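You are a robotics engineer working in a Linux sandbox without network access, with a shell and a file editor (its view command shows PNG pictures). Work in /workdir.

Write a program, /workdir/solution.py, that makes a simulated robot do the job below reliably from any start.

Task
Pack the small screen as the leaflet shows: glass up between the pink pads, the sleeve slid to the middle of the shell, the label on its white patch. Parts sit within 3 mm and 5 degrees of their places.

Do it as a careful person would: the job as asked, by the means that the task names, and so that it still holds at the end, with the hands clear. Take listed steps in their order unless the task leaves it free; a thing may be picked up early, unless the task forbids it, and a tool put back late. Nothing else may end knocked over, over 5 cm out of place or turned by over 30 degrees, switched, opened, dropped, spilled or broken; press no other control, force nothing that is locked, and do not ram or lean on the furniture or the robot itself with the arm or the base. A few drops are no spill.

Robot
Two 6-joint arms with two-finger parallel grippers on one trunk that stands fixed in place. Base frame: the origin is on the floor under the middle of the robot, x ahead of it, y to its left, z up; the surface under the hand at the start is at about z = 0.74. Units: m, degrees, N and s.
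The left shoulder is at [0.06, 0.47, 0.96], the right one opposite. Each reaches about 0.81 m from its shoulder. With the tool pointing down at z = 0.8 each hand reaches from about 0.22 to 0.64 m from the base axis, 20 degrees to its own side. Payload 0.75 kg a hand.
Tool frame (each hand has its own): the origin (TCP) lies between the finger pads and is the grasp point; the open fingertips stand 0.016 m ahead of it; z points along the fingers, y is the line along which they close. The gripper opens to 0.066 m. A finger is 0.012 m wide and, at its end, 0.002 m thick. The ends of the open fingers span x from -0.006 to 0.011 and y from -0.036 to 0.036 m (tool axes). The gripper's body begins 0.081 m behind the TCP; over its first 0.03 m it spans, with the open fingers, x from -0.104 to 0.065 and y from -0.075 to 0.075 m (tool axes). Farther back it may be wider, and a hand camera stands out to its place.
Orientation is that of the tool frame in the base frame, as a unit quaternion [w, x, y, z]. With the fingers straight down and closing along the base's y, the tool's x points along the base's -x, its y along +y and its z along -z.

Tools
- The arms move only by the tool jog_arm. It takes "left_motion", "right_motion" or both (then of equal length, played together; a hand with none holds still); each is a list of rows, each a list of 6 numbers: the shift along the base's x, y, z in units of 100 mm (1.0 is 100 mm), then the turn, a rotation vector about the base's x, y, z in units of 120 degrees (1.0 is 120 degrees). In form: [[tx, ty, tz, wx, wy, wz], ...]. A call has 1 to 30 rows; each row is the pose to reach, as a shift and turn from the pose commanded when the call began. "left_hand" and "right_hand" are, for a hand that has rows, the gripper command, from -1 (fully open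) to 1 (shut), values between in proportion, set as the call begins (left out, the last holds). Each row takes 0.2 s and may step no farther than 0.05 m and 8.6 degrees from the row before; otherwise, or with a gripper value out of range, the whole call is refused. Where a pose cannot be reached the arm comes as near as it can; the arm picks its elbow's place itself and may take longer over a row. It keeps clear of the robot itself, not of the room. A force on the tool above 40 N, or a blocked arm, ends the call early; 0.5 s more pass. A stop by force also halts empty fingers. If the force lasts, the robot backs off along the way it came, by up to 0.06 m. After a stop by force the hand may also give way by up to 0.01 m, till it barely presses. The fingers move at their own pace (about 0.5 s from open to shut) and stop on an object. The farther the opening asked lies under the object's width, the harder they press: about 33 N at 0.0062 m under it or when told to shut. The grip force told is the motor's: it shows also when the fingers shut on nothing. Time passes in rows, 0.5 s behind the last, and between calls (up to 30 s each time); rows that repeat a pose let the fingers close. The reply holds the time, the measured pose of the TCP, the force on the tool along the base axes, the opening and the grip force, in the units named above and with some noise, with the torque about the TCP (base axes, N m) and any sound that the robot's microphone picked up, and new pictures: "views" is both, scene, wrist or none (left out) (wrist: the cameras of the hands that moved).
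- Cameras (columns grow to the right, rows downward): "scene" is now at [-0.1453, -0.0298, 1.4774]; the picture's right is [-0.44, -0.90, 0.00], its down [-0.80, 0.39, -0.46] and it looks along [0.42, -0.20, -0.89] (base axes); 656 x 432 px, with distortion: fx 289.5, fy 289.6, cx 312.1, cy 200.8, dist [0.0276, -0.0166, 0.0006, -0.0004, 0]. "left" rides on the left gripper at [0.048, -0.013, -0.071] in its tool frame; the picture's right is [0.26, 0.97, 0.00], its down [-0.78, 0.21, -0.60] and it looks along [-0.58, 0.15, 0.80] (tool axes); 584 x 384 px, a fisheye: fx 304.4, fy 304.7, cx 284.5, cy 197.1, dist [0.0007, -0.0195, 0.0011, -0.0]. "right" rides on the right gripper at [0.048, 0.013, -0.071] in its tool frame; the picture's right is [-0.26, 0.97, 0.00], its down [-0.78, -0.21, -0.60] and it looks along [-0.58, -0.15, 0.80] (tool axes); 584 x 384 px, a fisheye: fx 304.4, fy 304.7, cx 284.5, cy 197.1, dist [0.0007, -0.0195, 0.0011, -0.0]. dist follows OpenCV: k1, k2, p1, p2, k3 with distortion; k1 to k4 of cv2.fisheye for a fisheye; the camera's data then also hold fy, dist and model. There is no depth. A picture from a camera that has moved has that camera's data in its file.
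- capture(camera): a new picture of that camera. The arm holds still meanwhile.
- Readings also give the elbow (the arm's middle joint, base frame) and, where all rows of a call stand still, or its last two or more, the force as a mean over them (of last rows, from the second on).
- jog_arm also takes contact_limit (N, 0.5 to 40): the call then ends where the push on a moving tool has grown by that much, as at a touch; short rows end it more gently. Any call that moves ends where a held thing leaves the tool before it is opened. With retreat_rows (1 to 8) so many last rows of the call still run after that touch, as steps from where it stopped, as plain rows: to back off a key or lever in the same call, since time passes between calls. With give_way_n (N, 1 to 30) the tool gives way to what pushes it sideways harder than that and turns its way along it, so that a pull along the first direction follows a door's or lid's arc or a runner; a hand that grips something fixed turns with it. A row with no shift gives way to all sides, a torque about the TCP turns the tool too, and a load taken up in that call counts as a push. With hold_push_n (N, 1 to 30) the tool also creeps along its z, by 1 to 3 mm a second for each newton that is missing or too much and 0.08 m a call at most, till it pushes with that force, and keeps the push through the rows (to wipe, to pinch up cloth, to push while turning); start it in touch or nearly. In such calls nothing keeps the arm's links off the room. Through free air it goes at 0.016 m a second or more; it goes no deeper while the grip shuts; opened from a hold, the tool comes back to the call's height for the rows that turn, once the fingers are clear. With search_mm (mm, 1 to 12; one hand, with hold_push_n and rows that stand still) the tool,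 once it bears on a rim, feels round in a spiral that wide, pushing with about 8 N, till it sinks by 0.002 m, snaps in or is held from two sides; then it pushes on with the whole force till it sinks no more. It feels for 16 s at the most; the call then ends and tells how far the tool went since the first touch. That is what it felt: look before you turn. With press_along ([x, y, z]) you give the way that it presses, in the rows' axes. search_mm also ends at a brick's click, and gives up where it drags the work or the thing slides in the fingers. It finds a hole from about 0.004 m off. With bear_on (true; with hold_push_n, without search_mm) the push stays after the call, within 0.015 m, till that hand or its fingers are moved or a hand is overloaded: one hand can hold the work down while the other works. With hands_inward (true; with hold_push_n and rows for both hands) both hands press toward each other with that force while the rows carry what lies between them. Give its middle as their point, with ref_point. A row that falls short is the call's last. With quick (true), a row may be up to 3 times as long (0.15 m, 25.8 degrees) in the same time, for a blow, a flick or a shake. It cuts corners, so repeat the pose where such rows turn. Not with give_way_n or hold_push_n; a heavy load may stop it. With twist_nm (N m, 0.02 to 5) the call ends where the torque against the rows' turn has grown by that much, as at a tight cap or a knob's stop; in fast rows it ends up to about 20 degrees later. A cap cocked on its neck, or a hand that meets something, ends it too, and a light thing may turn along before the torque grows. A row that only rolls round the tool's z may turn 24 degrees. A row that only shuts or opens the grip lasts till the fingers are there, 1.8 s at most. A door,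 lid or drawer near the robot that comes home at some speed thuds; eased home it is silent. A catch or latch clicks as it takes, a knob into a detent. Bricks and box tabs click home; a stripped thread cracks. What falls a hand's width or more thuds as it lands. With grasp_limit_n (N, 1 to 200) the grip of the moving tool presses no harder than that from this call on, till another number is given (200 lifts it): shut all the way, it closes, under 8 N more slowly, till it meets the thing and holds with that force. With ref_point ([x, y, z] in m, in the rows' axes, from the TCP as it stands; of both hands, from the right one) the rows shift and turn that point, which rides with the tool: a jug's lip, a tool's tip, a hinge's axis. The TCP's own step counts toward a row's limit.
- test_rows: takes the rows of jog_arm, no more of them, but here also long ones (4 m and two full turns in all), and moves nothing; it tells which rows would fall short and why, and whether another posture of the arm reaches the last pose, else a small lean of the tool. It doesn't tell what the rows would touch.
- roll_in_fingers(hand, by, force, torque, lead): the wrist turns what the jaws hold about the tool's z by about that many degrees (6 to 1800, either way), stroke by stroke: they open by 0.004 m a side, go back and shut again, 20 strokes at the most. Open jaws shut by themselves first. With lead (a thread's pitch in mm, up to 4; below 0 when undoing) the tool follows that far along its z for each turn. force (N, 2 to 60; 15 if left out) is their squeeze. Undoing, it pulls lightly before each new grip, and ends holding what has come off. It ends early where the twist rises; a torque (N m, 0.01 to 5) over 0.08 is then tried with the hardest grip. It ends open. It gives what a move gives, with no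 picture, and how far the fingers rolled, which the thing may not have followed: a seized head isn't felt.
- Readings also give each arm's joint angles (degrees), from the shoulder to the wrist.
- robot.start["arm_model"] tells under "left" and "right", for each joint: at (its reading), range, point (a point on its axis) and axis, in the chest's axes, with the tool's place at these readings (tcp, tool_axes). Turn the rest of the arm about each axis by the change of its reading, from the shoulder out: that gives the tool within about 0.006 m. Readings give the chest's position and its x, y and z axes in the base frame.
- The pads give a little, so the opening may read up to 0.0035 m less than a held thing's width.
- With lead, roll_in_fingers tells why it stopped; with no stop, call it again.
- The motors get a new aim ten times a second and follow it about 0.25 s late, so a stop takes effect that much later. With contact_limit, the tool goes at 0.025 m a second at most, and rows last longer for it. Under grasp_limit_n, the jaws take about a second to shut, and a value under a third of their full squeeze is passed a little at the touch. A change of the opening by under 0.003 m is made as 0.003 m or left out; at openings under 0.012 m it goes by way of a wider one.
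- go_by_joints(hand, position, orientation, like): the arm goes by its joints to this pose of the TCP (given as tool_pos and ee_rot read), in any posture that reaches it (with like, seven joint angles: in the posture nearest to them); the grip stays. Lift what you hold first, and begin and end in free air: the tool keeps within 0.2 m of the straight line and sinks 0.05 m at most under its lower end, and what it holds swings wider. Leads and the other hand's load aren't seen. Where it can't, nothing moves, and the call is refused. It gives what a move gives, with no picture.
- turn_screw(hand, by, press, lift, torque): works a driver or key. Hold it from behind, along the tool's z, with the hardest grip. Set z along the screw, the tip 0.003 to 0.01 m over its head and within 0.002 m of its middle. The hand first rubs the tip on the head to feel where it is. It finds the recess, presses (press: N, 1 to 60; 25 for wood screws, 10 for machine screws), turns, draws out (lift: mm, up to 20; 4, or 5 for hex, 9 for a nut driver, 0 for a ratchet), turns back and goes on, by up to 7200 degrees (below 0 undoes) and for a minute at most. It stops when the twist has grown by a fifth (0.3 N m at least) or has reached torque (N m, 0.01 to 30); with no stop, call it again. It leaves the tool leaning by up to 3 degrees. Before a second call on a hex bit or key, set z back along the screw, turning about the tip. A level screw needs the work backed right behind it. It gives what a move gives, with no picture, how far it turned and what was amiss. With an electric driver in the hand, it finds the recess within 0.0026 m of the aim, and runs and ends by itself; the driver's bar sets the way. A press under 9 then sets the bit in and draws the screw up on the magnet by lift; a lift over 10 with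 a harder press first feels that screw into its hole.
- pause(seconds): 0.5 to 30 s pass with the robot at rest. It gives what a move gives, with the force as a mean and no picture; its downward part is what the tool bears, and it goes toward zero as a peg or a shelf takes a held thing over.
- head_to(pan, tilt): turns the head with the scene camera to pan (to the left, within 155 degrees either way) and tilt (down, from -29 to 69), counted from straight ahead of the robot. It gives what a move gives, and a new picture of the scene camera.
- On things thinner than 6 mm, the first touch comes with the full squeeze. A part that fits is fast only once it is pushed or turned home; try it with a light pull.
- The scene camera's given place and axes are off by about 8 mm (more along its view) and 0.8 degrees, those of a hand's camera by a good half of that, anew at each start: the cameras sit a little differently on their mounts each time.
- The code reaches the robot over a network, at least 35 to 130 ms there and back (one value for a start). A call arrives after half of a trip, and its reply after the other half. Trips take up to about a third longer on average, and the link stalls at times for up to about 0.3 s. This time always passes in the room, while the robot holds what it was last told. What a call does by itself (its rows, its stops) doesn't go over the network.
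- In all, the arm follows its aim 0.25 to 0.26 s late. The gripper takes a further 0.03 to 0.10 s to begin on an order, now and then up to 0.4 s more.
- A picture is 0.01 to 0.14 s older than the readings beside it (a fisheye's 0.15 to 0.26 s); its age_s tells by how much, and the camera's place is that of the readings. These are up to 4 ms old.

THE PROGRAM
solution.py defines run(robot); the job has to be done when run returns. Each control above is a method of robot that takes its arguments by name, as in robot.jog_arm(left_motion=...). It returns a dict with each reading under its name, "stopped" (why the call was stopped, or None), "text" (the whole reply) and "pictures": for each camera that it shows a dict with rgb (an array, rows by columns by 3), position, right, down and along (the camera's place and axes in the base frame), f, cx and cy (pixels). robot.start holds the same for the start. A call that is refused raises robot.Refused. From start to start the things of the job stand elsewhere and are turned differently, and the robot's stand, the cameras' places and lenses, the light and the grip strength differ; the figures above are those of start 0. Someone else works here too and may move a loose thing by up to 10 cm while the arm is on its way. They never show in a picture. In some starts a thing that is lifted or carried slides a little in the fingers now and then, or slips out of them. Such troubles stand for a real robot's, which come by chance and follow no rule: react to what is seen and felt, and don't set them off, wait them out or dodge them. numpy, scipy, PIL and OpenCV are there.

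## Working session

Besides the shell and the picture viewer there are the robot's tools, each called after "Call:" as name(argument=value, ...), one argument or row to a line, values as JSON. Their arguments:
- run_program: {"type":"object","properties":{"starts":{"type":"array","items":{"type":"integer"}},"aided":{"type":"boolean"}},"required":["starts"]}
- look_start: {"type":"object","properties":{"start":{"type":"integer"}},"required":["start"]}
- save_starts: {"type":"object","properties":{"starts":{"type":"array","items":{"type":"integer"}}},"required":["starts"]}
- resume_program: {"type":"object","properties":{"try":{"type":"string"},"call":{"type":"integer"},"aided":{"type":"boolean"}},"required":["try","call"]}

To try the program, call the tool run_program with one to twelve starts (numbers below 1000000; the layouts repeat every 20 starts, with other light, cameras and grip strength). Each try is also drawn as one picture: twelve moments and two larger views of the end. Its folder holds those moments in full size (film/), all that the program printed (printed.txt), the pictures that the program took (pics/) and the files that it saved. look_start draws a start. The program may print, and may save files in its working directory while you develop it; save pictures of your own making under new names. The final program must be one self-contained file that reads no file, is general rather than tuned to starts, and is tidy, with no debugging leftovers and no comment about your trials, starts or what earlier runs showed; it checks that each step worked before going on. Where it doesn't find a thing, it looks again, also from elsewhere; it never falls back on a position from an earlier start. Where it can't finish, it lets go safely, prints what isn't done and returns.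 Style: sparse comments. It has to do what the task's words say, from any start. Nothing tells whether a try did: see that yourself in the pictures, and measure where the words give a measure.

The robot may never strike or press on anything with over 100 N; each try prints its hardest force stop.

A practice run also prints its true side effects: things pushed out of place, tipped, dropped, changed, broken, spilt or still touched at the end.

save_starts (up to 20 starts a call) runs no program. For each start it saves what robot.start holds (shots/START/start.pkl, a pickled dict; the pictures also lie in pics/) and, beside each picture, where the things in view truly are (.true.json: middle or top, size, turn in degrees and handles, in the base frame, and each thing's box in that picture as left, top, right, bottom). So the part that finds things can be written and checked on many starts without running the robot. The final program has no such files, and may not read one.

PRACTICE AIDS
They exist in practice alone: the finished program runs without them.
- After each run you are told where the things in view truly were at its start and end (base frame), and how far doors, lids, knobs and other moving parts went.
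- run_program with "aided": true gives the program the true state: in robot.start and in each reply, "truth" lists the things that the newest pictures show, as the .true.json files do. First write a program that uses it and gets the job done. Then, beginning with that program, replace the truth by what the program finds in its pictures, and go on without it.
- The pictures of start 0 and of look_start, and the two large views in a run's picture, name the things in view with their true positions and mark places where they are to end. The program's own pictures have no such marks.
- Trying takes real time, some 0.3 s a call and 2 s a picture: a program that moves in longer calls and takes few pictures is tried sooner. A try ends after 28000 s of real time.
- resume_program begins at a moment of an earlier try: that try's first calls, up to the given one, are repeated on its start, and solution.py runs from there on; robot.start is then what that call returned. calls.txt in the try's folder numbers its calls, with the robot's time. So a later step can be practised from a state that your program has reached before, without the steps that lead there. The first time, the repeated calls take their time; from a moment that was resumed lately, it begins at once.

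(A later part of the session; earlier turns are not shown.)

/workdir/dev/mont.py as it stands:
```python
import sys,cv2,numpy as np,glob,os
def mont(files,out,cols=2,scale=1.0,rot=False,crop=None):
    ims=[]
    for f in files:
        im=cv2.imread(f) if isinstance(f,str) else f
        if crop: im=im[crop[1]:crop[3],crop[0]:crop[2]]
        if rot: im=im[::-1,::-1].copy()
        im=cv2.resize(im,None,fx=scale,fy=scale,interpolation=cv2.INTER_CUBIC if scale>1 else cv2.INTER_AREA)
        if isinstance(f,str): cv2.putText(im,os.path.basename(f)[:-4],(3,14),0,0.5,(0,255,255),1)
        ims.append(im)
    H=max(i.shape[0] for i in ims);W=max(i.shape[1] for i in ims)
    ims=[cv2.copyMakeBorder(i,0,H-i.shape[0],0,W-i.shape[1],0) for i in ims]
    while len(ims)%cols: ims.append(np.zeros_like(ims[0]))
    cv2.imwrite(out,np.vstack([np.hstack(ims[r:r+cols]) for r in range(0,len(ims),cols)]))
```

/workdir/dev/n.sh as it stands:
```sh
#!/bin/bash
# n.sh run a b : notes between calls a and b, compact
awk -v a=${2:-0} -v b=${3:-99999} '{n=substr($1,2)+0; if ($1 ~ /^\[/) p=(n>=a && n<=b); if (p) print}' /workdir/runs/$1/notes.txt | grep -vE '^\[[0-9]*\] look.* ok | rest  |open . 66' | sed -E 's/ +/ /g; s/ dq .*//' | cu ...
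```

View /workdir/runs/096_start128/film.png

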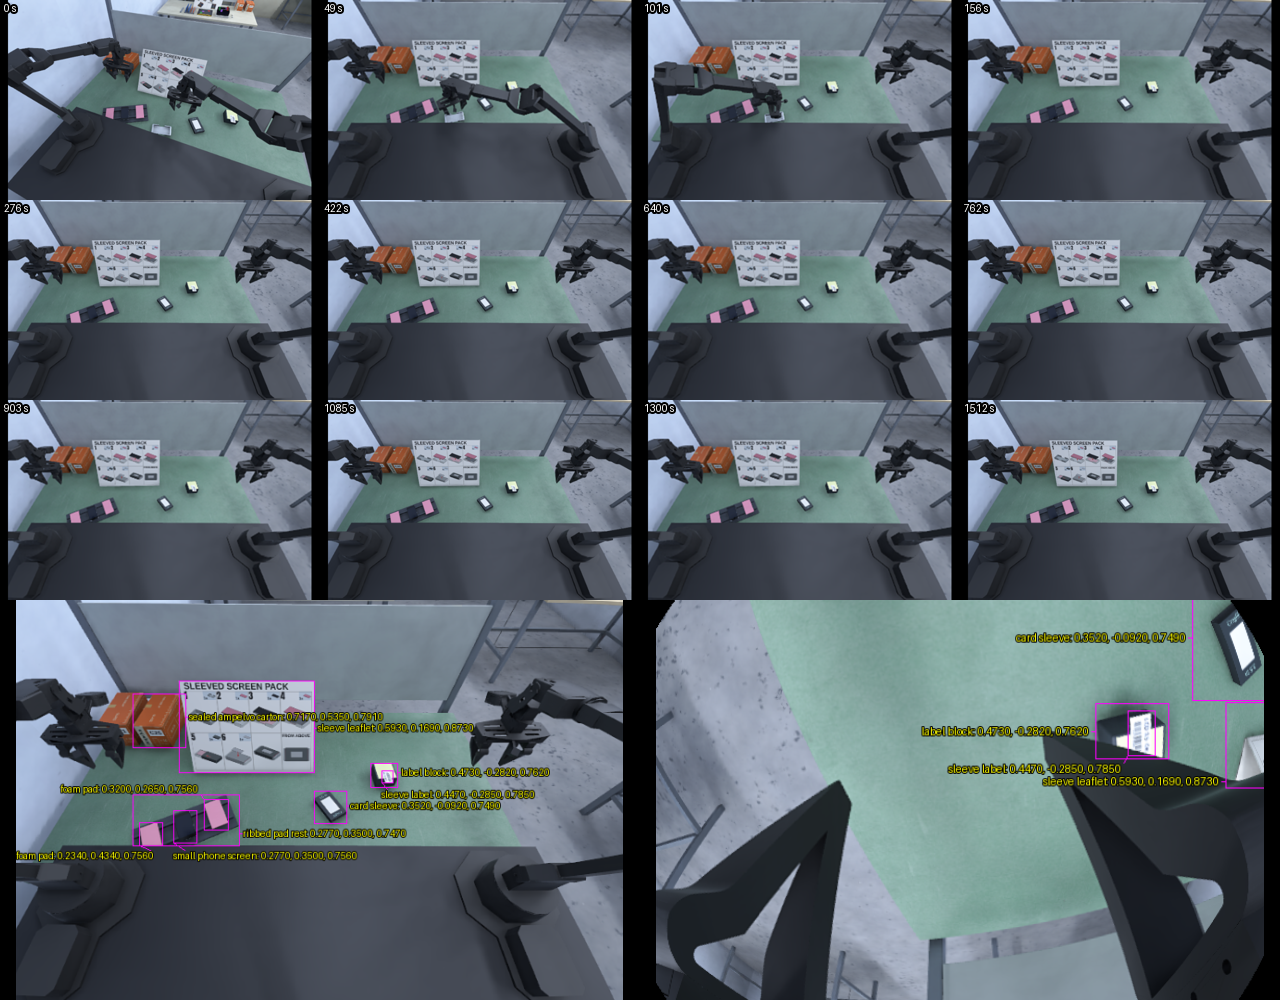

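```bash
cd /workdir/dev; cat show.py; ls ../runs/096_start128/pics | head -40 | tr '\n' ' '; python show.py 096_start128 61 64 68 71 75 91
```

```text
# show.py run n1 n2 ... [s=scale] [c=cols] [crop=x0,y0,x1,y1] [raw]
import sys,pickle,cv2,numpy as np,glob
from mont import mont
run=glob.glob('/workdir/runs/'+sys.argv[1])[0]; o=dict(a.split('=') for a in sys.argv[2:] if '=' in a)
L=[l for l in pickle.load(open(run+'/log.pkl','rb')) if l[0] not in('dev','fit')]; import re; _m=re.search(r'^CALL0=(\d+)',open(run+'/solution.py').read(),re.M); L=[('x',{},{})]*(int(_m[1]) if _m else 0)+L; F=pickle.load(open(run+'/fits.pkl','rb'))
s=float(o.get('s',0.8)); ims=[]; have=[i for i,l in enumerate(L) if i and l[2].get('pictures')]
ns=[]
for a in sys.argv[2:]:
    if a.isdigit(): ns.append(min(have,key=lambda i:abs(i-int(a))))
    elif '-' in a and '=' not in a: x,y=map(int,a.split('-')); ns+=[i for i in have if x<=i<=y]
for n in ns:
  for cam,p in L[n][2]['pictures'].items():
    im=cv2.resize(np.asarray(p['rgb'])[...,::-1],None,fx=s,fy=s,interpolation=cv2.INTER_CUBIC if s>1 else cv2.INTER_AREA)
    if 'g' in o: im=(255*(im/255.)**float(o['g'])).astype(np.uint8)
    if 'raw' not in sys.argv:
        for k,px,hit,good in F:
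            if k==n:
                for u,h in zip(px,hit): cv2.circle(im,tuple(((u+.5)*s-.5).round().astype(int).tolist()),1,((0,255,0) if good else (255,200,0)) if h else (0,0,255),-1)
    if cam!='scene': im=im[::-1,::-1].copy()
    if 'crop' in o: c=[int(int(v)*s) for v in o['crop'].split(',')]; im=im[c[1]:c[3],c[0]:c[2]].copy()
    cv2.putText(im,f'{n} {cam}',(3,14),0,0.5,(0,255,255),1); ims.append(im)
mont(ims,'/workdir/v/'+o.get('o','a')+'.png',int(o.get('c',3))); print(ns)
000_left.json 000_left.png 000_right.json 000_right.png 000_scene.json 000_scene.png 007_left.json 007_left.png 010_left.json 010_left.png 014_left.json 014_left.png 020_right.json 020_right.png 024_right.json 024_right.png 027_right.json 027_right.png 028_scene.json 028_scene.png 032_left.json 032_left.png 040_right.json 040_right.png 045_right.json 045_right.png 049_right.json 049_right.png 054_left.json 054_left.png 059_left.json 059_left.png 066_right.json 066_right.png 071_left.json 071_left.png 076_left.json 076_left.png 080_left.json 080_left.png [61, 64, 68, 71, 75, 91]
```

View /workdir/v/a.png

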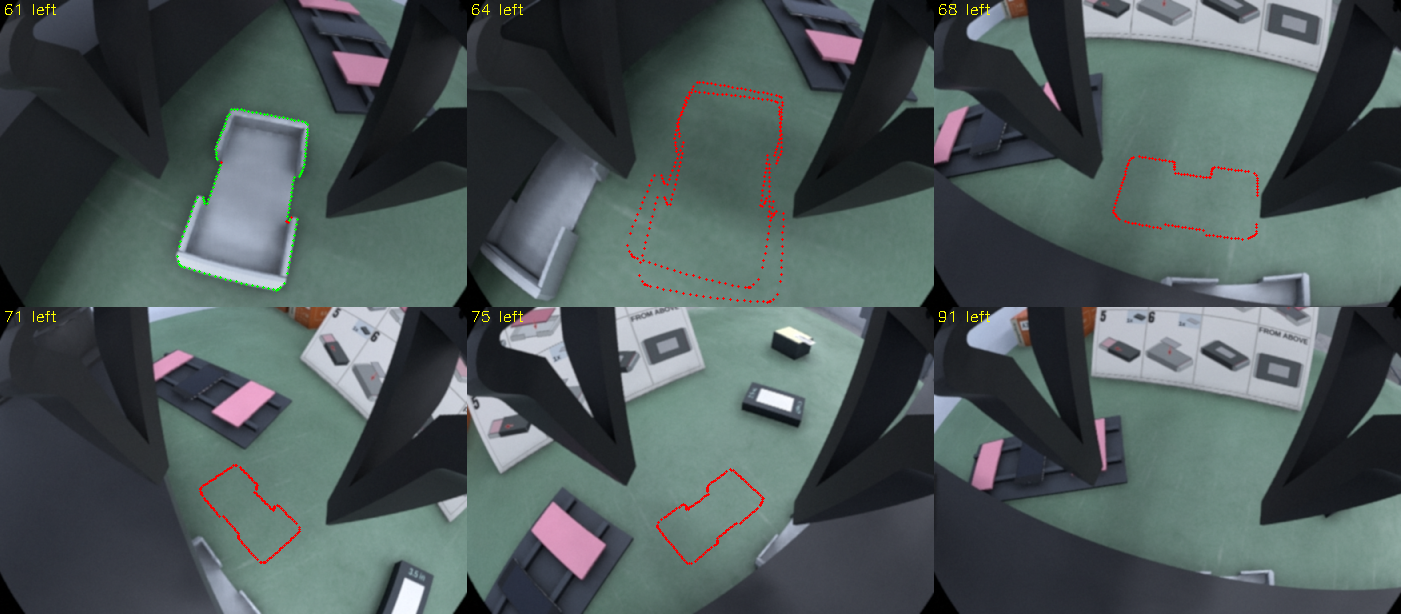

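```bash
cd /workdir/dev; python show.py 096_start128 108 115 119; grep -n "TRUNK\|LEAFLET" ../src/*.py | cut -c1-200; ./n.sh 096_start131 100 215 | grep -v "hyp\|settle\|sink" | head -90
```

```text
[108, 115, 119]
../src/p1_geometry.py:174:LEAFLET = Body([(np.vstack([box(0, 200, -215, 215, 0, 1), box(135, 160, -215, 215, 268, 269)]), WHITE)], gap=50)
../src/p1_geometry.py:175:TRUNK = Body([(box(-300, 165, -630, 630, 755, 835), DARK)]
../src/p4_world.py:37:        self.fixed, self.tabletop, self.last_view = [(TRUNK, np.eye(4))], None, None
../src/p4_world.py:289:        return min(spare, TRUNK.distance(inv(reckoned), local).min() - arm.trunk_gap - wary)
../src/p4_world.py:351:                self.fixed.append((LEAFLET, flat(x, y, yaw)))
../src/p4_world.py:352:                view.blockers.append((LEAFLET, inv(view.pose) @ flat(x, y, yaw)))
[104] open l 46.0 -> 46.2 f 1.6 moved [-0.03 -0.46 0.16]
[107] load first pad q 1.00 n 112 inn (-0.1 0.0 0.4 | 0.0 -0.1 0.1) grip (-2.6 -0.0 -0.9 | -179.8 9.9 -179.9)
[113] load first pad q 1.00 n 113 inn (0.3 0.1 -0.2 | -0.1 -0.1 0.0) grip (-2.9 -0.1 -0.7 | -179.8 9.8 -179.9)
[113] l shell q 0.98 n 51 d 125 chi 2.5 inn (-1.0 0.3 0.3 | -0.7 -0.2 0.3) (280.2 -110.3 740.0 | -0.0 0.0 -59.7)
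[116] load first pad q 1.00 n 112 inn (-0.4 -0.1 0.2 | -0.1 -0.0 -0.1) grip (-2.5 -0.0 -0.9 | -180.0 9.8 -179.8)
[116] l shell q 0.96 n 26 d 113 chi 2.4 inn (-0.3 -0.2 1.4 | 0.7 -0.7 -0.1) (280.3 -110.4 740.0 | -0.0 0.0 -59.7)
[117] gate (-47.5 0.8 18.6 | -0.1 -5.1 -0.1)
[120] load first pad q 0.99 n 112 inn (0.1 0.1 -0.2 | -0.1 -0.2 -0.1) grip (-2.6 -0.1 -0.7 | 180.0 9.6 -179.8)
[120] l shell q 1.00 n 27 d 108 chi 2.3 inn (-0.3 -0.1 2.1 | -0.3 -2.2 0.2) (280.2 -110.3 740.0 | -0.0 0.0 -59.7)
[120] gate (-46.3 0.8 16.0 | -0.1 -5.2 -0.2)
[138] load first pad q 1.00 n 112 inn (-0.0 -0.1 0.2 | 0.2 0.2 0.1) grip (-2.6 -0.0 -0.9 | -179.9 9.8 -179.8)
[138] l shell q 0.92 n 25 d 109 chi 0.5 inn (-0.0 -0.2 0.5 | -1.7 -0.0 -0.1) (280.1 -110.3 740.0 | -0.0 0.0 -59.7)
[138] gate (-47.4 -0.3 16.3 | 0.3 -4.6 0.2)
[151] gate (-46.9 0.1 16.0 | 0.4 -4.5 -0.1)
[153] down (-2.5 0.1 3.9 | 0.4 -3.1 0.0)
[154] open l 60.0 -> 60.2 f 0.0 moved [ 1.21 -0.24 1.35]
[160] l first pad q 0.99 n 85 d 143 chi 3.8 inn (1.4 -3.7 -2.7 | -0.4 3.5 0.7) (276.2 -110.2 741.3 | -0.4 -0.6 -59.2)
[160] l shell q 0.89 n 111 d 143 chi 4.1 inn (-2.8 -4.1 0.2 | -0.3 -0.3 0.4) (275.3 -109.8 740.0 | -0.0 0.0 -59.2)
[160] seat first pad share 1.00 1.00/12 1.00/12 1.00/12 1.00/12 1.00/12 1.00/12
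[163] l shell q 0.98 n 110 d 211 chi 5.9 inn (1.2 0.2 0.5 | 0.2 1.0 0.0) (275.8 -111.0 740.0 | -0.0 0.0 -59.3)
[166] l screen q 0.95 n 401 d 204 chi 0.1 inn (-5.8 0.9 -0.4 | 0.1 -0.4 -2.0) (343.5 114.4 753.9 | 0.0 -0.2 166.0)
[166] plan left (-3.0 0.0 -1.8 | 180.0 10.0 180.0) (-159.3 173.3 13.9 | 0.1 -0.2 -134.7)
[171] look left ['screen'] MISSING q 0.56 n 325 (345.7 114.6 802.6 | -179.9 10.0 -13.9)
[171] TROUBLE the screen is not where it was
[177] l shell q 0.86 n 92 d 210 chi 0.6 inn (0.2 -0.2 0.5 | -0.1 -0.1 0.2) (275.8 -111.1 740.0 | -0.0 0.0 -59.2)
[180] l screen q 0.96 n 408 d 210 chi 0.0 inn (-0.2 -0.2 -0.5 | -0.1 -0.2 0.0) (343.5 114.7 753.8 | 0.0 -0.3 166.1)
[180] plan left (-3.0 0.0 -1.8 | 180.0 10.0 180.0) (-159.3 173.7 13.8 | 0.0 -0.3 -134.7)
[185] look left ['screen'] MISSING q 0.56 n 331 (346.1 113.7 803.0 | -179.8 10.2 -14.0)
[185] TROUBLE the screen is not where it was
[193] l shell q 0.89 n 92 d 210 chi 0.3 inn (-0.0 -0.3 0.3 | 0.1 0.2 0.1) (275.8 -111.0 740.0 | -0.0 0.0 -59.2)
[196] l screen q 0.95 n 397 d 208 chi 0.0 inn (0.0 0.0 -0.1 | 0.1 -0.2 -0.0) (343.4 114.7 753.8 | 0.0 -0.3 166.0)
[196] plan left (-3.0 0.0 -1.8 | 180.0 10.0 180.0) (-159.3 173.6 13.8 | 0.0 -0.3 -134.8)
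[202] look left ['screen'] MISSING q 0.50 n 331 (346.3 114.9 803.6 | -179.9 10.2 -13.7)
[202] TROUBLE the screen is not where it was
[210] l shell q 0.89 n 91 d 209 chi 0.3 inn (0.1 0.2 -0.3 | 1.4 -0.0 0.1) (275.8 -111.0 740.0 | -0.0 0.0 -59.2)
[213] l screen q 0.95 n 404 d 208 chi 0.0 inn (0.0 0.1 0.1 | 0.0 -0.2 -0.1) (343.4 114.6 753.8 | 0.0 -0.4 166.0)
[213] plan left (-3.0 0.0 -1.8 | 180.0 10.0 180.0) (-159.2 173.6 13.8 | 0.0 -0.3 -134.8)
```

View /workdir/v/a.png

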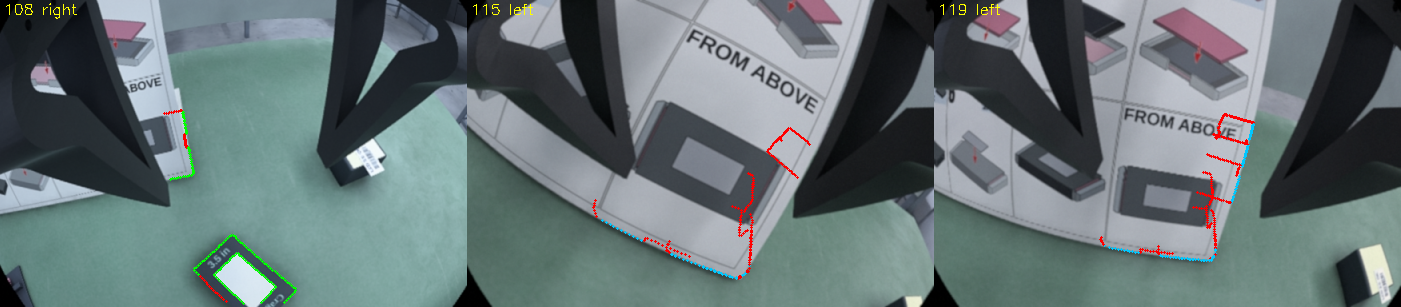

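```bash
cd /workdir/dev; python show.py 096_start131 166 171 185 202 c=2 s=1.2; python show.py 096_start131 166 171 c=2 s=1.2 raw g=0.6 o=b; cat ../src/p2_vision.py
```

```text
[166, 171, 185, 202]
[166, 171]


# ---------------------------------------------------------------- pictures

# A view's fourth channel tells how green a pixel is, and is blind to the step from pink to grey.
LIGHT, MAGENTA, RED, BLUE, GREEN = np.array([[1 / 3, 1 / 3, 1 / 3, 0], [0.5, -1, 0.5, 0], [1, -1, 0, 0], [-1, 0, 1, 0],
                                             [0, 0, 0, 1]])
# For the colours inside and outside an edge: the channel that falls across it, and the least fall.
EDGES = {(GREY, GROUND): (-GREEN, 3.5), (PINK, GROUND): (RED, 12), (DARK, GROUND): (-LIGHT, 10),
         (BLACK, GROUND): (-LIGHT, 5), (NAVY, GROUND): (-LIGHT, 5), (NAVY, BLACK): (BLUE, 3.5),
         (WHITE, DARK): (LIGHT, 25), (LINER, DARK): (LIGHT, 25), (WHITE, GROUND): (LIGHT, 15),
         (WHITE, LINER): (BLUE, 9)}


def ramp(x, low, high):
    return np.clip((x - low) / (high - low), 0, 1)


class View:
    """A picture, its lens, and its camera's pose in the base frame."""

    def __init__(self, picture):
        rgb = cv2.GaussianBlur(np.asarray(picture["rgb"], np.float32), (0, 0), 0.7)
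        green = np.maximum(-(rgb @ MAGENTA[:3]), 0) * 150 / (rgb.mean(-1) + 40)
        self.image = np.dstack([rgb, green]).astype(np.float32)
        self.focal = np.array([picture["f"], picture.get("fy", picture["f"])])
        self.centre = np.array([picture["cx"], picture["cy"]])
        self.fisheye = picture.get("model") == "fisheye"
        self.angles = np.linspace(0, 1.5 if self.fisheye else 1.02, 1500)
        r = self.angles if self.fisheye else np.tan(self.angles)
        terms = list(picture.get("dist", []))[:4 if self.fisheye else 2]
        self.radii = r * (1 + sum(k * r ** (2 * i + 2) for i, k in enumerate(terms)))
        u, _, vt = np.linalg.svd(np.c_[picture["right"], picture["down"], picture["along"]])
        self.pose = shift(*picture["position"])
        self.pose[:3, :3] = u @ vt
        self.blockers = []
        self._colours = None

    def pixels(self, points):
        off_axis = np.arctan2(norm(points[..., :2], axis=-1), points[..., 2])
        radius = np.interp(off_axis, self.angles, self.radii, right=FAR)
        return unit(points[..., :2]) * radius[..., None] * self.focal + self.centre

    def rays(self, pixels):
        plane = (pixels - self.centre) / self.focal
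        off_axis = np.interp(norm(plane, axis=-1), self.radii, self.angles)[..., None]
        return np.concatenate([unit(plane) * np.sin(off_axis), np.cos(off_axis)], -1)

    def within(self, pixels, margin=4):
        height, width = self.image.shape[:2]
        inside = (pixels > margin).all(-1) & (pixels < [width - 1 - margin, height - 1 - margin]).all(-1)
        return inside & (norm(pixels - self.centre, axis=-1) < 285) if self.fisheye else inside

    def sample(self, pixels, image=None):
        u, v = np.moveaxis(pixels.astype(np.float32), -1, 0)
        return cv2.remap(self.image if image is None else image, u, v, cv2.INTER_LINEAR,
                         borderMode=cv2.BORDER_REPLICATE)

    def sees(self, points):
        """Which points (camera frame) lie in the picture with no known body before them."""
        seen = self.within(self.pixels(points))
        for body, T in self.blockers:
            seen[seen] = body.cast(T, unit(points[seen]))[0] > norm(points[seen], axis=-1) - MM
        return seen

    def colour(self, name):
        """How well each pixel fits a colour, judged against the green of the table."""
        if self._colours is None:
            logs = np.log(self.image + 8)
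            green, lit = -(logs @ MAGENTA), self.image[..., 1] > 45
            level = np.percentile(cv2.blur(green, (7, 7))[lit], 96) if lit.any() else 0.2
            table = lit & (cv2.blur(green, (7, 7)) > 0.65 * level)
            base = np.median(logs[table], 0) if table.any() else np.log([100, 125, 110, 30])
            logs = logs - base
            light, red = logs @ LIGHT, logs @ RED
            grey = logs @ MAGENTA / max(-(base @ MAGENTA), 0.1)
            yellow = -(logs @ BLUE)
            pink = ramp(red, 0.25, 0.42) * ramp(grey, 1.2, 1.7) * ramp(yellow, 0.9, 0.7) * ramp(light, -0.6, -0.4)
            table = ramp(grey, 0.6, 0.35) * ramp(light, -0.9, -0.6) * ramp(yellow, 0.3, 0.2)
            bright = ramp(light, 0.1, 0.3) * (1 - pink)
            self._colours = {
                "pink": pink, "table": table, "bright": bright,
                "dark": ramp(light, 0.1, -0.1) * (1 - table) * (1 - pink),
                "black": ramp(light, -0.65, -1.0),
                "navy": ramp(-yellow, 0.08, 0.2) * ramp(light, -0.2, -0.5),
                "grey": ramp(grey, 0.4, 0.65) * ramp(light, -0.35, -0.1) * (1 - pink)}
            self._colours = {k: v.astype(np.float32) for k, v in self._colours.items()}
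        return self._colours[name]

    def from_above(self, xs, ys, height):
        """The pixels of a level grid so high over the table, and which of them show it."""
        seen = carry(inv(self.pose), np.stack(np.meshgrid(xs, ys, [TABLE_Z + height], indexing="ij"), -1)[:, :, 0])
        return self.pixels(seen), self.sees(seen) & (norm(seen, axis=-1) < (0.45 if self.fisheye else 2))

    def flatten(self, T, xs, ys):
        """The brightness of a plane at T (camera frame), between limits in mm, at two pixels a millimetre."""
        grid = np.stack(np.meshgrid(np.arange(*xs, 0.5), np.arange(*ys, 0.5), [0], indexing="ij"), -1)[:, :, 0] * MM
        light = (self.sample(self.pixels(carry(T, grid))) @ LIGHT).astype(np.float32)
        return cv2.GaussianBlur(light, (0, 0), 1.2) - cv2.GaussianBlur(light, (0, 0), 8)

    def share(self, name, points):
        """The share of the visible points (camera frame) that show a colour, and how many are visible."""
        points = points[self.sees(points)]
        if not len(points):
            return 0.0, 0
        return float(self.sample(self.pixels(points)[None], self.colour(name)).mean()), len(points)


def find_edges(view, pixels, normals, channels, least, reach):
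    """Where the channels fall most along the normals, within reach pixels, and whether they fall enough."""
    steps = np.arange(-reach - 2, reach + 2.01, 0.5)
    across = pixels[:, None] + steps[:, None] * normals[:, None]
    along = (normals[:, ::-1] * [-1, 1])[:, None]
    profile = sum(view.sample(across + k * along) for k in (-1, 0, 1)) / 3
    change = profile[:, :-6] - profile[:, 6:]
    fall = np.einsum("nsc,nc->ns", change, channels)
    peak = (fall[:, 1:-1] >= fall[:, 2:]) & (fall[:, 1:-1] > fall[:, :-2])
    k = (fall[:, 1:-1] * peak * np.exp(-0.5 * (steps[4:-4] / reach) ** 2)).argmax(1)
    rows = np.arange(len(k))
    found = peak[rows, k] & (fall[rows, k + 1] > least)
    # Hue is blurred in these pictures, so the exact place comes from the whole change of colour.
    steep = np.einsum("nsc,nc->ns", profile[:, :-2] - profile[:, 2:], change[rows, k + 1])
    k = k + 1 + steep[rows[:, None], k[:, None] + np.arange(1, 6)].argmax(1)
    before, at, after = steep[rows, k - 1], steep[rows, k], steep[rows, k + 1]
    offset = steps[k + 1] + np.clip(0.25 * (before - after) / np.minimum(before - 2 * at + after, -1e-6), -0.3, 0.3)
    return pixels + np.where(found, offset, 0)[:, None] * normals, found


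def outline(view, body, T):
    """The body's visible colour edges: points, pixels, outward normals, channels and least falls."""
    seen = carry(T, body.points)
    pixels, depth = view.pixels(seen), norm(seen, axis=1)
    normals = unit(view.pixels(carry(T, body.points + 0.1 * MM * body.tangents)) - pixels)[:, ::-1] * [-1, 1]
    keep = view.within(pixels) & (body.cast(T, unit(seen))[0] > depth - MM)
    points, pixels, normals, depth = body.points[keep], pixels[keep], normals[keep], depth[keep]
    far_a, a, b, far_b = (body.cast(T, view.rays(pixels + k * normals))[1] for k in (-1.5, -0.15, 0.15, 1.5))
    pairs = list(zip(np.maximum(a, b), np.minimum(a, b)))
    keep = (far_a == a) & (far_b == b) & np.array([pair in EDGES for pair in pairs], bool)
    for other, there in view.blockers:
        for k in (-3, 3):
            behind = other.cast(there, view.rays(pixels + k * normals))[0]
            keep &= behind > np.where(np.maximum(a, b) == GREY, FAR - 1, depth - MM)
    normals = np.where((a < b)[:, None], -normals, normals)
    rules = [EDGES[pair] for pair, kept in zip(pairs, keep) if kept]
    return (points[keep], pixels[keep], normals[keep],
            np.array([r[0] for r in rules]).reshape(-1, 4), np.array([r[1] for r in rules]))


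def slide_search(view, body, T, reach, swing):
    """The pose near T, slid and turned in its own plane, whose outline has most edges under it."""
    points, _, normals, channels, least = outline(view, body, T)
    if len(points) < 12:
        return T
    pixel = norm(T[:3, 3]) / view.focal[0]
    step = max(2.5 * pixel, reach / 16)
    grid = np.mgrid[-reach:reach + step / 2:step, -reach:reach + step / 2:step, 0:1].reshape(3, -1).T
    side = normals * max(2.5, step / pixel)
    best, best_score = T, -np.inf
    for yaw in np.arange(-swing, swing + 1, 3):
        pixels = view.pixels(carry(T, carry(turn("z", yaw), points) + grid[:, None]))
        fall = ((view.sample(pixels - side) - view.sample(pixels + side)) * channels).sum(-1) / least
        score = (np.clip(fall, -0.5, 2) * view.within(pixels)).sum(1)
        if score.max() > best_score:
            best, best_score = T @ shift(*grid[score.argmax()]) @ turn("z", yaw), score.max()
    return best


class Fit:
    """A body's pose in a camera's frame, fitted to the edges near a guess with the given covariance."""

    def __init__(self, view, body, guess, spread, reaches=(7, 5, 3, 2, 2)):
        self.T, self.good, self.quality, self.count = guess, False, 0.0, 0
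        prior = inv(spread)
        for reach in reaches:
            points, pixels, normals, channels, least = outline(view, body, self.T)
            if len(points) < 12:
                self.quality = 0.0
                return
            edges, found = find_edges(view, pixels, normals, channels, least, reach)
            for _ in range(3):
                miss, J = slopes(lambda x: ((view.pixels(carry(self.T @ from_twist(x), points)) - edges)
                                            * normals).sum(1), 6)
                weight = found / ((0.25 * reach) ** 2 + miss ** 2)
                self.information = J.T @ (J * weight[:, None])
                pull = J.T @ (weight * miss)
                off = to_twist(inv(guess) @ self.T)
                self.T = self.T @ from_twist(-np.linalg.solve(self.information + prior, pull + prior @ off))
            close = np.maximum(1, 0.45 * MM * view.focal[0] / norm(carry(self.T, points), axis=1))
            self.pixels, self.hits = pixels, found & (np.abs(miss) < close)  #dev
            self.quality, self.count = (found & (np.abs(miss) < close)).mean(), len(points)
        self.good = self.count > 16 and self.quality > (0.65 if self.count > 30 else 0.85)
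        # The step that the edges alone would still ask for, free of the prior's pull.
        self.rest = -np.linalg.solve(self.information + 0.01 * prior, pull)


def spread_of(x, y, z, tilt, yaw):
    return np.diag(np.array([x * MM, y * MM, z * MM, tilt * DEG, tilt * DEG, yaw * DEG]) ** 2)


# A look is a height and zones: colours, weight, outer and inner rectangle (x0, x1, y0, y1 in mm).
def centred(half_x, half_y):
    return -half_x, half_x, -half_y, half_y


LOOKS = {
    "pad": (0.012, [(("pink",), 1, centred(46, 22), None), (("pink",), -0.8, centred(62, 38), centred(53, 29))]),
    "screen": (0.012, [(("black", "navy"), 1, centred(46, 22), None),
                       (("black", "navy"), -0.8, centred(60, 36), centred(53, 29)),
                       (("pink", "table"), -0.6, centred(46, 22), None)]),
    "shell": (0.008, [(("grey",), 1, centred(52, 23), None), (("table",), 0.7, centred(75, 47), centred(65, 37))]),
    "loaded": (0.010, [(("grey", "pink", "black", "navy"), 0.6, centred(52, 23), None),
                       (("grey",), 0.5, centred(56, 28), centred(50, 25)),
                       (("table",), 0.7, centred(75, 47), centred(65, 37))]),
    "sleeve": (SLEEVE_H, [(("bright",), 0.8, centred(26, 15), None), (("dark",), 1, centred(46, 28), centred(33, 21)),
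                          (("table",), 0.4, centred(72, 54), centred(62, 44))]),
    "block": (BLOCK_H, [(("bright",), 1, centred(29, 29), None), (("bright",), 0.3, (-50, -36, -10, 10), None),
                        (("bright",), -0.8, centred(48, 48), centred(37, 37)),
                        (("dark",), 0.15, centred(48, 48), centred(35, 35))]),
    "rest": (0.008, [(("dark", "pink"), 1, centred(60, 140), None),
                     (("table",), 0.6, centred(90, 170), centred(74, 154))]),
    "leaflet": (0.0, [(("grey",), 1, (8, 90, -200, 200), None), (("table",), 1, (-40, -10, -200, 200), None),
                      (("table",), 0.5, (0, 40, -290, 290), (-10, 50, -240, 240))]),
}


def candidates(view, look, area, count=1, yaws=range(0, 180, 6), cell=2.5 * MM):
    """The best places for a look in the picture, seen from above: (score, x, y, yaw)."""
    height, zones = LOOKS[look]
    half = int(max(np.hypot(*np.abs(z[2]).reshape(2, 2).max(1)) for z in zones) * MM / cell) + 1
    xs = np.arange(area[0] - half * cell, area[1] + half * cell, cell)
    ys = np.arange(area[2] - half * cell, area[3] + half * cell, cell)
    pixels, known = view.from_above(xs, ys, height)
    maps = [(2 * view.sample(pixels, np.max([view.colour(c) for c in z[0]], 0)) - 1) * known for z in zones]
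    kernel = np.stack(np.mgrid[-half:half + 1, -half:half + 1], -1) * cell / MM
    scores = []
    for yaw in yaws:
        x, y = np.moveaxis(kernel @ turn("z", yaw)[:2, :2], -1, 0)
        total = 0
        for (_, weight, *rectangles), image in zip(zones, maps):
            outer, inner = (np.zeros(x.shape, bool) if r is None else (x > r[0]) & (x < r[1]) & (y > r[2]) & (y < r[3])
                            for r in rectangles)
            mask = (outer & ~inner).astype(np.float32)
            total = total + cv2.matchTemplate(image.astype(np.float32), mask, cv2.TM_CCORR) * weight / mask.sum()
        scores.append(total / sum(abs(z[1]) for z in zones))
    best, best_yaw = np.max(scores, 0), np.argmax(scores, 0)
    xs, ys, found = xs[half:-half], ys[half:-half], []
    for _ in range(count):
        i, j = np.unravel_index(best.argmax(), best.shape)
        found.append((float(best[i, j]), xs[i], ys[j], yaws[best_yaw[i, j]]))
        best[np.hypot(xs[:, None] - xs[i], ys - ys[j]) < 0.04] = -1
    return found


# Straight outline edges of a finger (mm, y from its gripping face): tip, far side, back.
FINGER_EDGES = (((6.2, 0, 16.03), (0.6, 0, 15.61), 6, 1), ((-2.83, 0.41, 11.38), (-21.85, 5.72, -40.96), 25, 1),
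                ((9.12, 3.15, 12.97), (16.37, 19.0, -23.24), 25, -1))


def fit_mount(shots, nominal):
    """The camera's pose in the tool frame, from its views of the fingers: [(view, opening)]."""
    points = np.vstack([np.linspace(a, b, n) for a, b, n, _ in FINGER_EDGES]) * MM
    tangents = np.vstack([[unit(np.subtract(b, a))] * n for a, b, n, _ in FINGER_EDGES]) * 0.1 * MM
    outward = np.concatenate([[side * sign] * n for side in (1, -1) for _, _, n, sign in FINGER_EDGES])

    def edges_of(view, width, mount, offset=0):
        one = points + offset + [0, width / 2, 0]
        return view.pixels(carry(inv(mount), np.vstack([one, one * [1, -1, 1]])))

    def normals_of(view, width, mount):
        ahead = edges_of(view, width, mount, tangents) - edges_of(view, width, mount)
        return unit(ahead)[:, ::-1] * [-1, 1] * outward[:, None]

    def contrast(mount):
        view, width = shots[0]
        pixels = edges_of(view, width, mount)[None]
        return np.minimum((view.sample(pixels + side) - view.sample(pixels - side)) @ LIGHT, 30).sum()

    side = 4 * normals_of(*shots[0], nominal)
    grid = np.mgrid[-10:11:2, -10:11:2, -18:19:3].reshape(3, -1).T * MM
    mount = max((nominal @ shift(*d) for d in grid), key=contrast)
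    prior = inv(spread_of(3, 3, 6.5, 0.3, 0.3))
    for reach in (10, 6, 4, 2, 2):
        marks = []
        for view, width in shots:
            pixels, normals = edges_of(view, width, mount), normals_of(view, width, mount)
            edges, found = find_edges(view, pixels, normals, np.tile(-LIGHT, (len(pixels), 1)), 16, reach)
            marks.append((edges, normals, found & view.within(pixels)))
        found = np.concatenate([m[2] for m in marks])
        for _ in range(3):
            miss, J = slopes(lambda x: np.concatenate([((edges_of(*shot, mount @ from_twist(x)) - m[0]) * m[1]).sum(1)
                                                       for shot, m in zip(shots, marks)]), 6)
            weight = found / ((0.2 * reach) ** 2 + miss ** 2)
            pull = J.T @ (weight * miss) + prior @ to_twist(inv(nominal) @ mount)
            mount = mount @ from_twist(-np.linalg.solve(J.T @ (J * weight[:, None]) + prior, pull))
    return mount, (found & (np.abs(miss) < 0.7)).mean()
```

View /workdir/v/a.png

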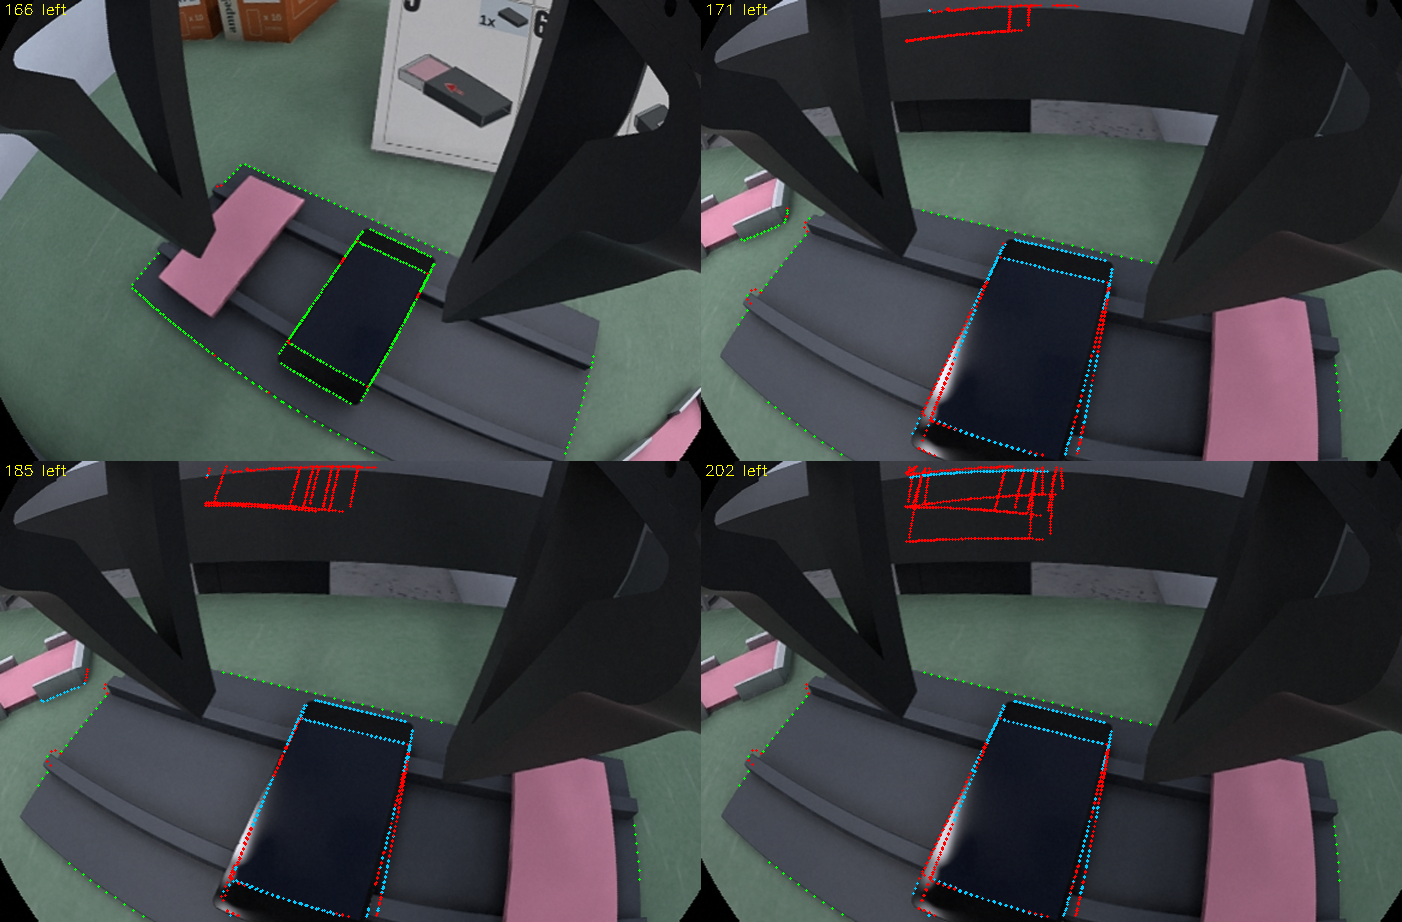

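View /workdir/v/b.png

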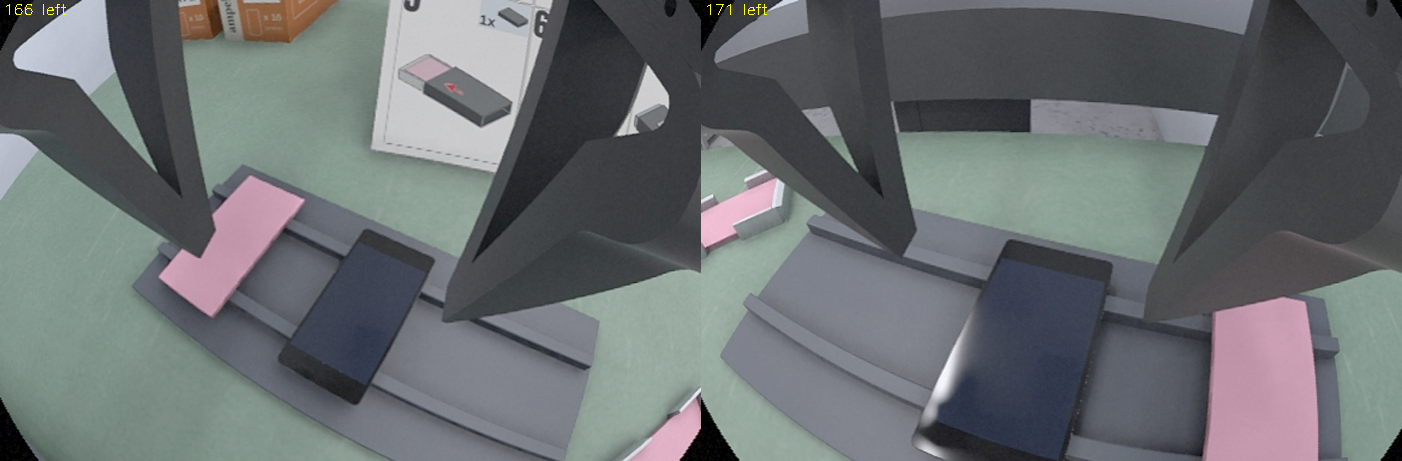

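```bash
cd /workdir/dev; ./n.sh 096_start131 213 500 | grep -v "hyp\|settle\|sink\|plan left\|d 2[01]" | head -90
```

```text
[218] l screen q 0.66 n 305 d 142 chi 6.2 inn (1.5 0.3 -4.2 | 0.5 -3.6 -0.0) (343.5 114.9 753.3 | 0.1 -0.9 166.0)
[221] l screen q 0.66 n 336 d 114 chi 0.1 inn (-5.6 -2.4 -0.2 | -0.4 -0.3 -2.1) (343.0 114.3 753.9 | -0.2 -0.2 165.9)
[226] open l 0.0 -> 48.3 f 8.3 moved [ 0.31 -0.23 0.19]
[229] load screen q 0.87 n 215 inn (-0.1 0.2 -0.3 | -0.1 -0.0 0.1) grip (-2.8 -0.2 -4.1 | -179.8 10.3 179.9)
[234] load screen q 0.94 n 212 inn (0.6 -0.2 -5.3 | -0.3 3.3 0.0) grip (-3.4 -0.0 1.0 | 179.8 13.6 179.8)
[234] look left ['shell', 'screen'] MISSING q 1.00 n 12 (246.6 -123.7 816.2 | -179.9 15.3 120.7)
[234] TROUBLE the shell is not where it was
[239] load screen q 0.82 n 212 inn (0.1 0.2 -0.2 | -0.0 -0.1 -0.1) grip (-3.5 -0.2 1.2 | 179.8 13.4 180.0)
[257] look left ['screen'] MISSING q 0.57 n 315 (344.4 113.4 804.6 | 179.8 10.7 -14.1)
[257] TROUBLE the screen is not where it was
[271] look left ['screen'] MISSING q 0.53 n 318 (345.9 114.0 803.2 | -179.8 10.6 -14.0)
[271] TROUBLE the screen is not where it was
[285] look left ['screen'] MISSING q 0.55 n 327 (346.1 113.7 803.8 | -179.9 10.5 -14.1)
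[285] TROUBLE the screen is not where it was
[300] look left ['screen'] MISSING q 0.59 n 313 (345.1 113.9 803.8 | -179.8 10.4 -13.9)
[300] TROUBLE the screen is not where it was
[313] look left ['screen'] MISSING q 0.53 n 331 (346.6 114.5 803.5 | 179.7 10.4 -14.3)
[313] TROUBLE the screen is not where it was
[328] l screen q 0.69 n 313 d 142 chi 6.0 inn (1.6 0.5 -4.1 | 0.1 -3.4 0.0) (343.5 114.6 753.4 | -0.0 -0.9 165.9)
[331] l screen q 0.72 n 336 d 114 chi 10.2 inn (0.4 0.8 0.1 | -0.4 0.5 -0.4) (343.4 114.4 753.7 | -0.2 -0.8 165.8)
[337] open l 0.0 -> 48.3 f 7.7 moved [-1.19 2.17 -1.51]
[340] load screen q 0.35 n 253 inn (-0.4 0.2 0.2 | -0.3 0.7 -0.5) grip (-1.5 -0.2 -3.4 | -179.9 11.1 180.0)
[346] load screen q 0.93 n 215 inn (0.6 -0.2 -6.3 | -0.7 3.6 0.0) grip (-2.3 -0.0 2.8 | 179.4 14.7 179.8)
[346] look left ['shell', 'screen'] MISSING q 0.00 n 0 (248.0 -125.8 820.4 | -179.8 16.1 120.8)
[346] TROUBLE the shell is not where it was
[351] load screen q 0.83 n 215 inn (0.2 0.2 -0.4 | 0.4 -0.1 -0.1) grip (-2.5 -0.2 3.2 | 179.8 14.5 180.0)
[370] look left ['screen'] MISSING q 0.56 n 329 (347.6 114.1 803.9 | -179.8 10.6 -14.1)
[370] TROUBLE the screen is not where it was
[383] l screen q 0.69 n 311 d 143 chi 5.4 inn (1.5 0.3 -4.3 | 0.2 -3.3 0.0) (344.8 114.9 753.4 | 0.0 -1.5 165.9)
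[386] l screen q 0.70 n 340 d 115 chi 6.8 inn (0.3 0.8 0.2 | -0.5 1.4 -0.2) (344.7 114.7 753.7 | -0.2 -1.2 165.8)
[393] open l 0.0 -> 48.3 f 8.7 moved [-1.09 0.37 0.39]
[396] load screen q 0.85 n 211 inn (0.5 0.2 0.1 | 0.1 0.9 -0.1) grip (-5.2 -0.2 -0.6 | 179.8 10.7 -179.9)
[401] load screen q 0.91 n 213 inn (-0.3 -0.2 -2.1 | -0.5 3.0 0.2) grip (-5.0 0.0 1.2 | 179.3 13.7 179.9)
[401] look left ['shell', 'screen'] MISSING q 1.00 n 13 (246.2 -121.9 824.9 | 179.6 15.9 120.9)
[401] TROUBLE the shell is not where it was
[406] load screen q 0.80 n 216 inn (0.2 0.2 -1.8 | 0.4 3.2 -0.0) grip (-5.4 -0.2 2.7 | 179.7 16.9 180.0)
[426] l screen q 0.65 n 331 d 137 chi 1.6 inn (0.4 0.3 -0.3 | -0.3 0.7 -0.3) (343.6 115.8 754.2 | -0.1 -0.3 165.5)
[429] l screen q 0.68 n 336 d 116 chi 1.2 inn (0.2 0.2 -1.0 | -0.1 0.0 -0.0) (343.6 115.9 754.0 | -0.1 -0.3 165.5)
[433] open l 0.0 -> 48.3 f 8.8 moved [-1.4 1.97 -1.74]
[435] TROUBLE the left arm was stopped: stopped in row 5 (left hand): the held thing left the tool; the commanded pose is now the measu
[451] look left ['screen'] MISSING q 0.57 n 334 (347.9 118.0 803.3 | -180.0 10.1 -14.5)
[451] TROUBLE the screen is not where it was
[464] l screen q 0.69 n 313 d 141 chi 5.3 inn (1.5 0.2 -3.9 | 0.1 -3.0 0.0) (344.8 119.7 753.4 | 0.1 -1.1 165.0)
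[467] l screen q 0.69 n 340 d 116 chi 7.5 inn (0.4 0.8 0.0 | -0.3 0.6 -0.2) (344.7 119.5 753.7 | -0.1 -0.9 164.9)
[474] open l 0.0 -> 48.3 f 9.1 moved [-1.13 0.96 -0.38]
[477] load screen q 0.89 n 210 inn (1.3 0.2 0.2 | -0.4 0.5 -0.1) grip (-4.5 -0.2 -2.0 | 179.6 10.7 -179.9)
[482] load screen q 0.98 n 210 inn (-0.1 -0.2 0.2 | 0.1 0.2 0.1) grip (-4.3 0.0 -2.3 | 179.7 10.9 -180.0)
[482] look left ['shell', 'screen'] MISSING q 1.00 n 12 (246.3 -123.5 822.7 | 179.6 15.9 120.8)
[482] TROUBLE the shell is not where it was
[482] Traceback (most recent call last):
 File "solution.py", line 2016, in run
 job.attempt(step, 3 if step in (job.lay_label, job.inspect) else 15)
 ~~~~~~~~~~~^^^^^^^^^^^^^^^^^^^^^^^^^^^^^^^^^^^^^^^^^^^^^^^^^^^^^^^^^
 File "solution.py", line 1982, in attempt
 return step()
 File "solution.py", line 2006, in <lambda>
 "laying the screen in": lambda: job.load(job.parts[1]),
 ~~~~~~~~^^^^^^^^^^^^^^
 File "solution.py", line 1565, in load
 self.insert(arm, part, there)
 ~~~~~~~~~~~^^^^^^^^^^^^^^^^^^
 File "solution.py", line 1478, in insert
 self.confirm(arm, shell, part)
 ~~~~~~~~~~~~^^^^^^^^^^^^^^^^^^
 File "solution.py", line 1159, in confirm
 raise Trouble(f"the {thing.name} is not where it was")
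<run_path>.Trouble: the shell is not where it was

[487] load screen q 0.86 n 210 inn (0.1 0.2 -0.2 | -0.2 -0.1 -0.1) grip (-4.4 -0.1 -2.1 | 179.4 10.8 -179.9)
```

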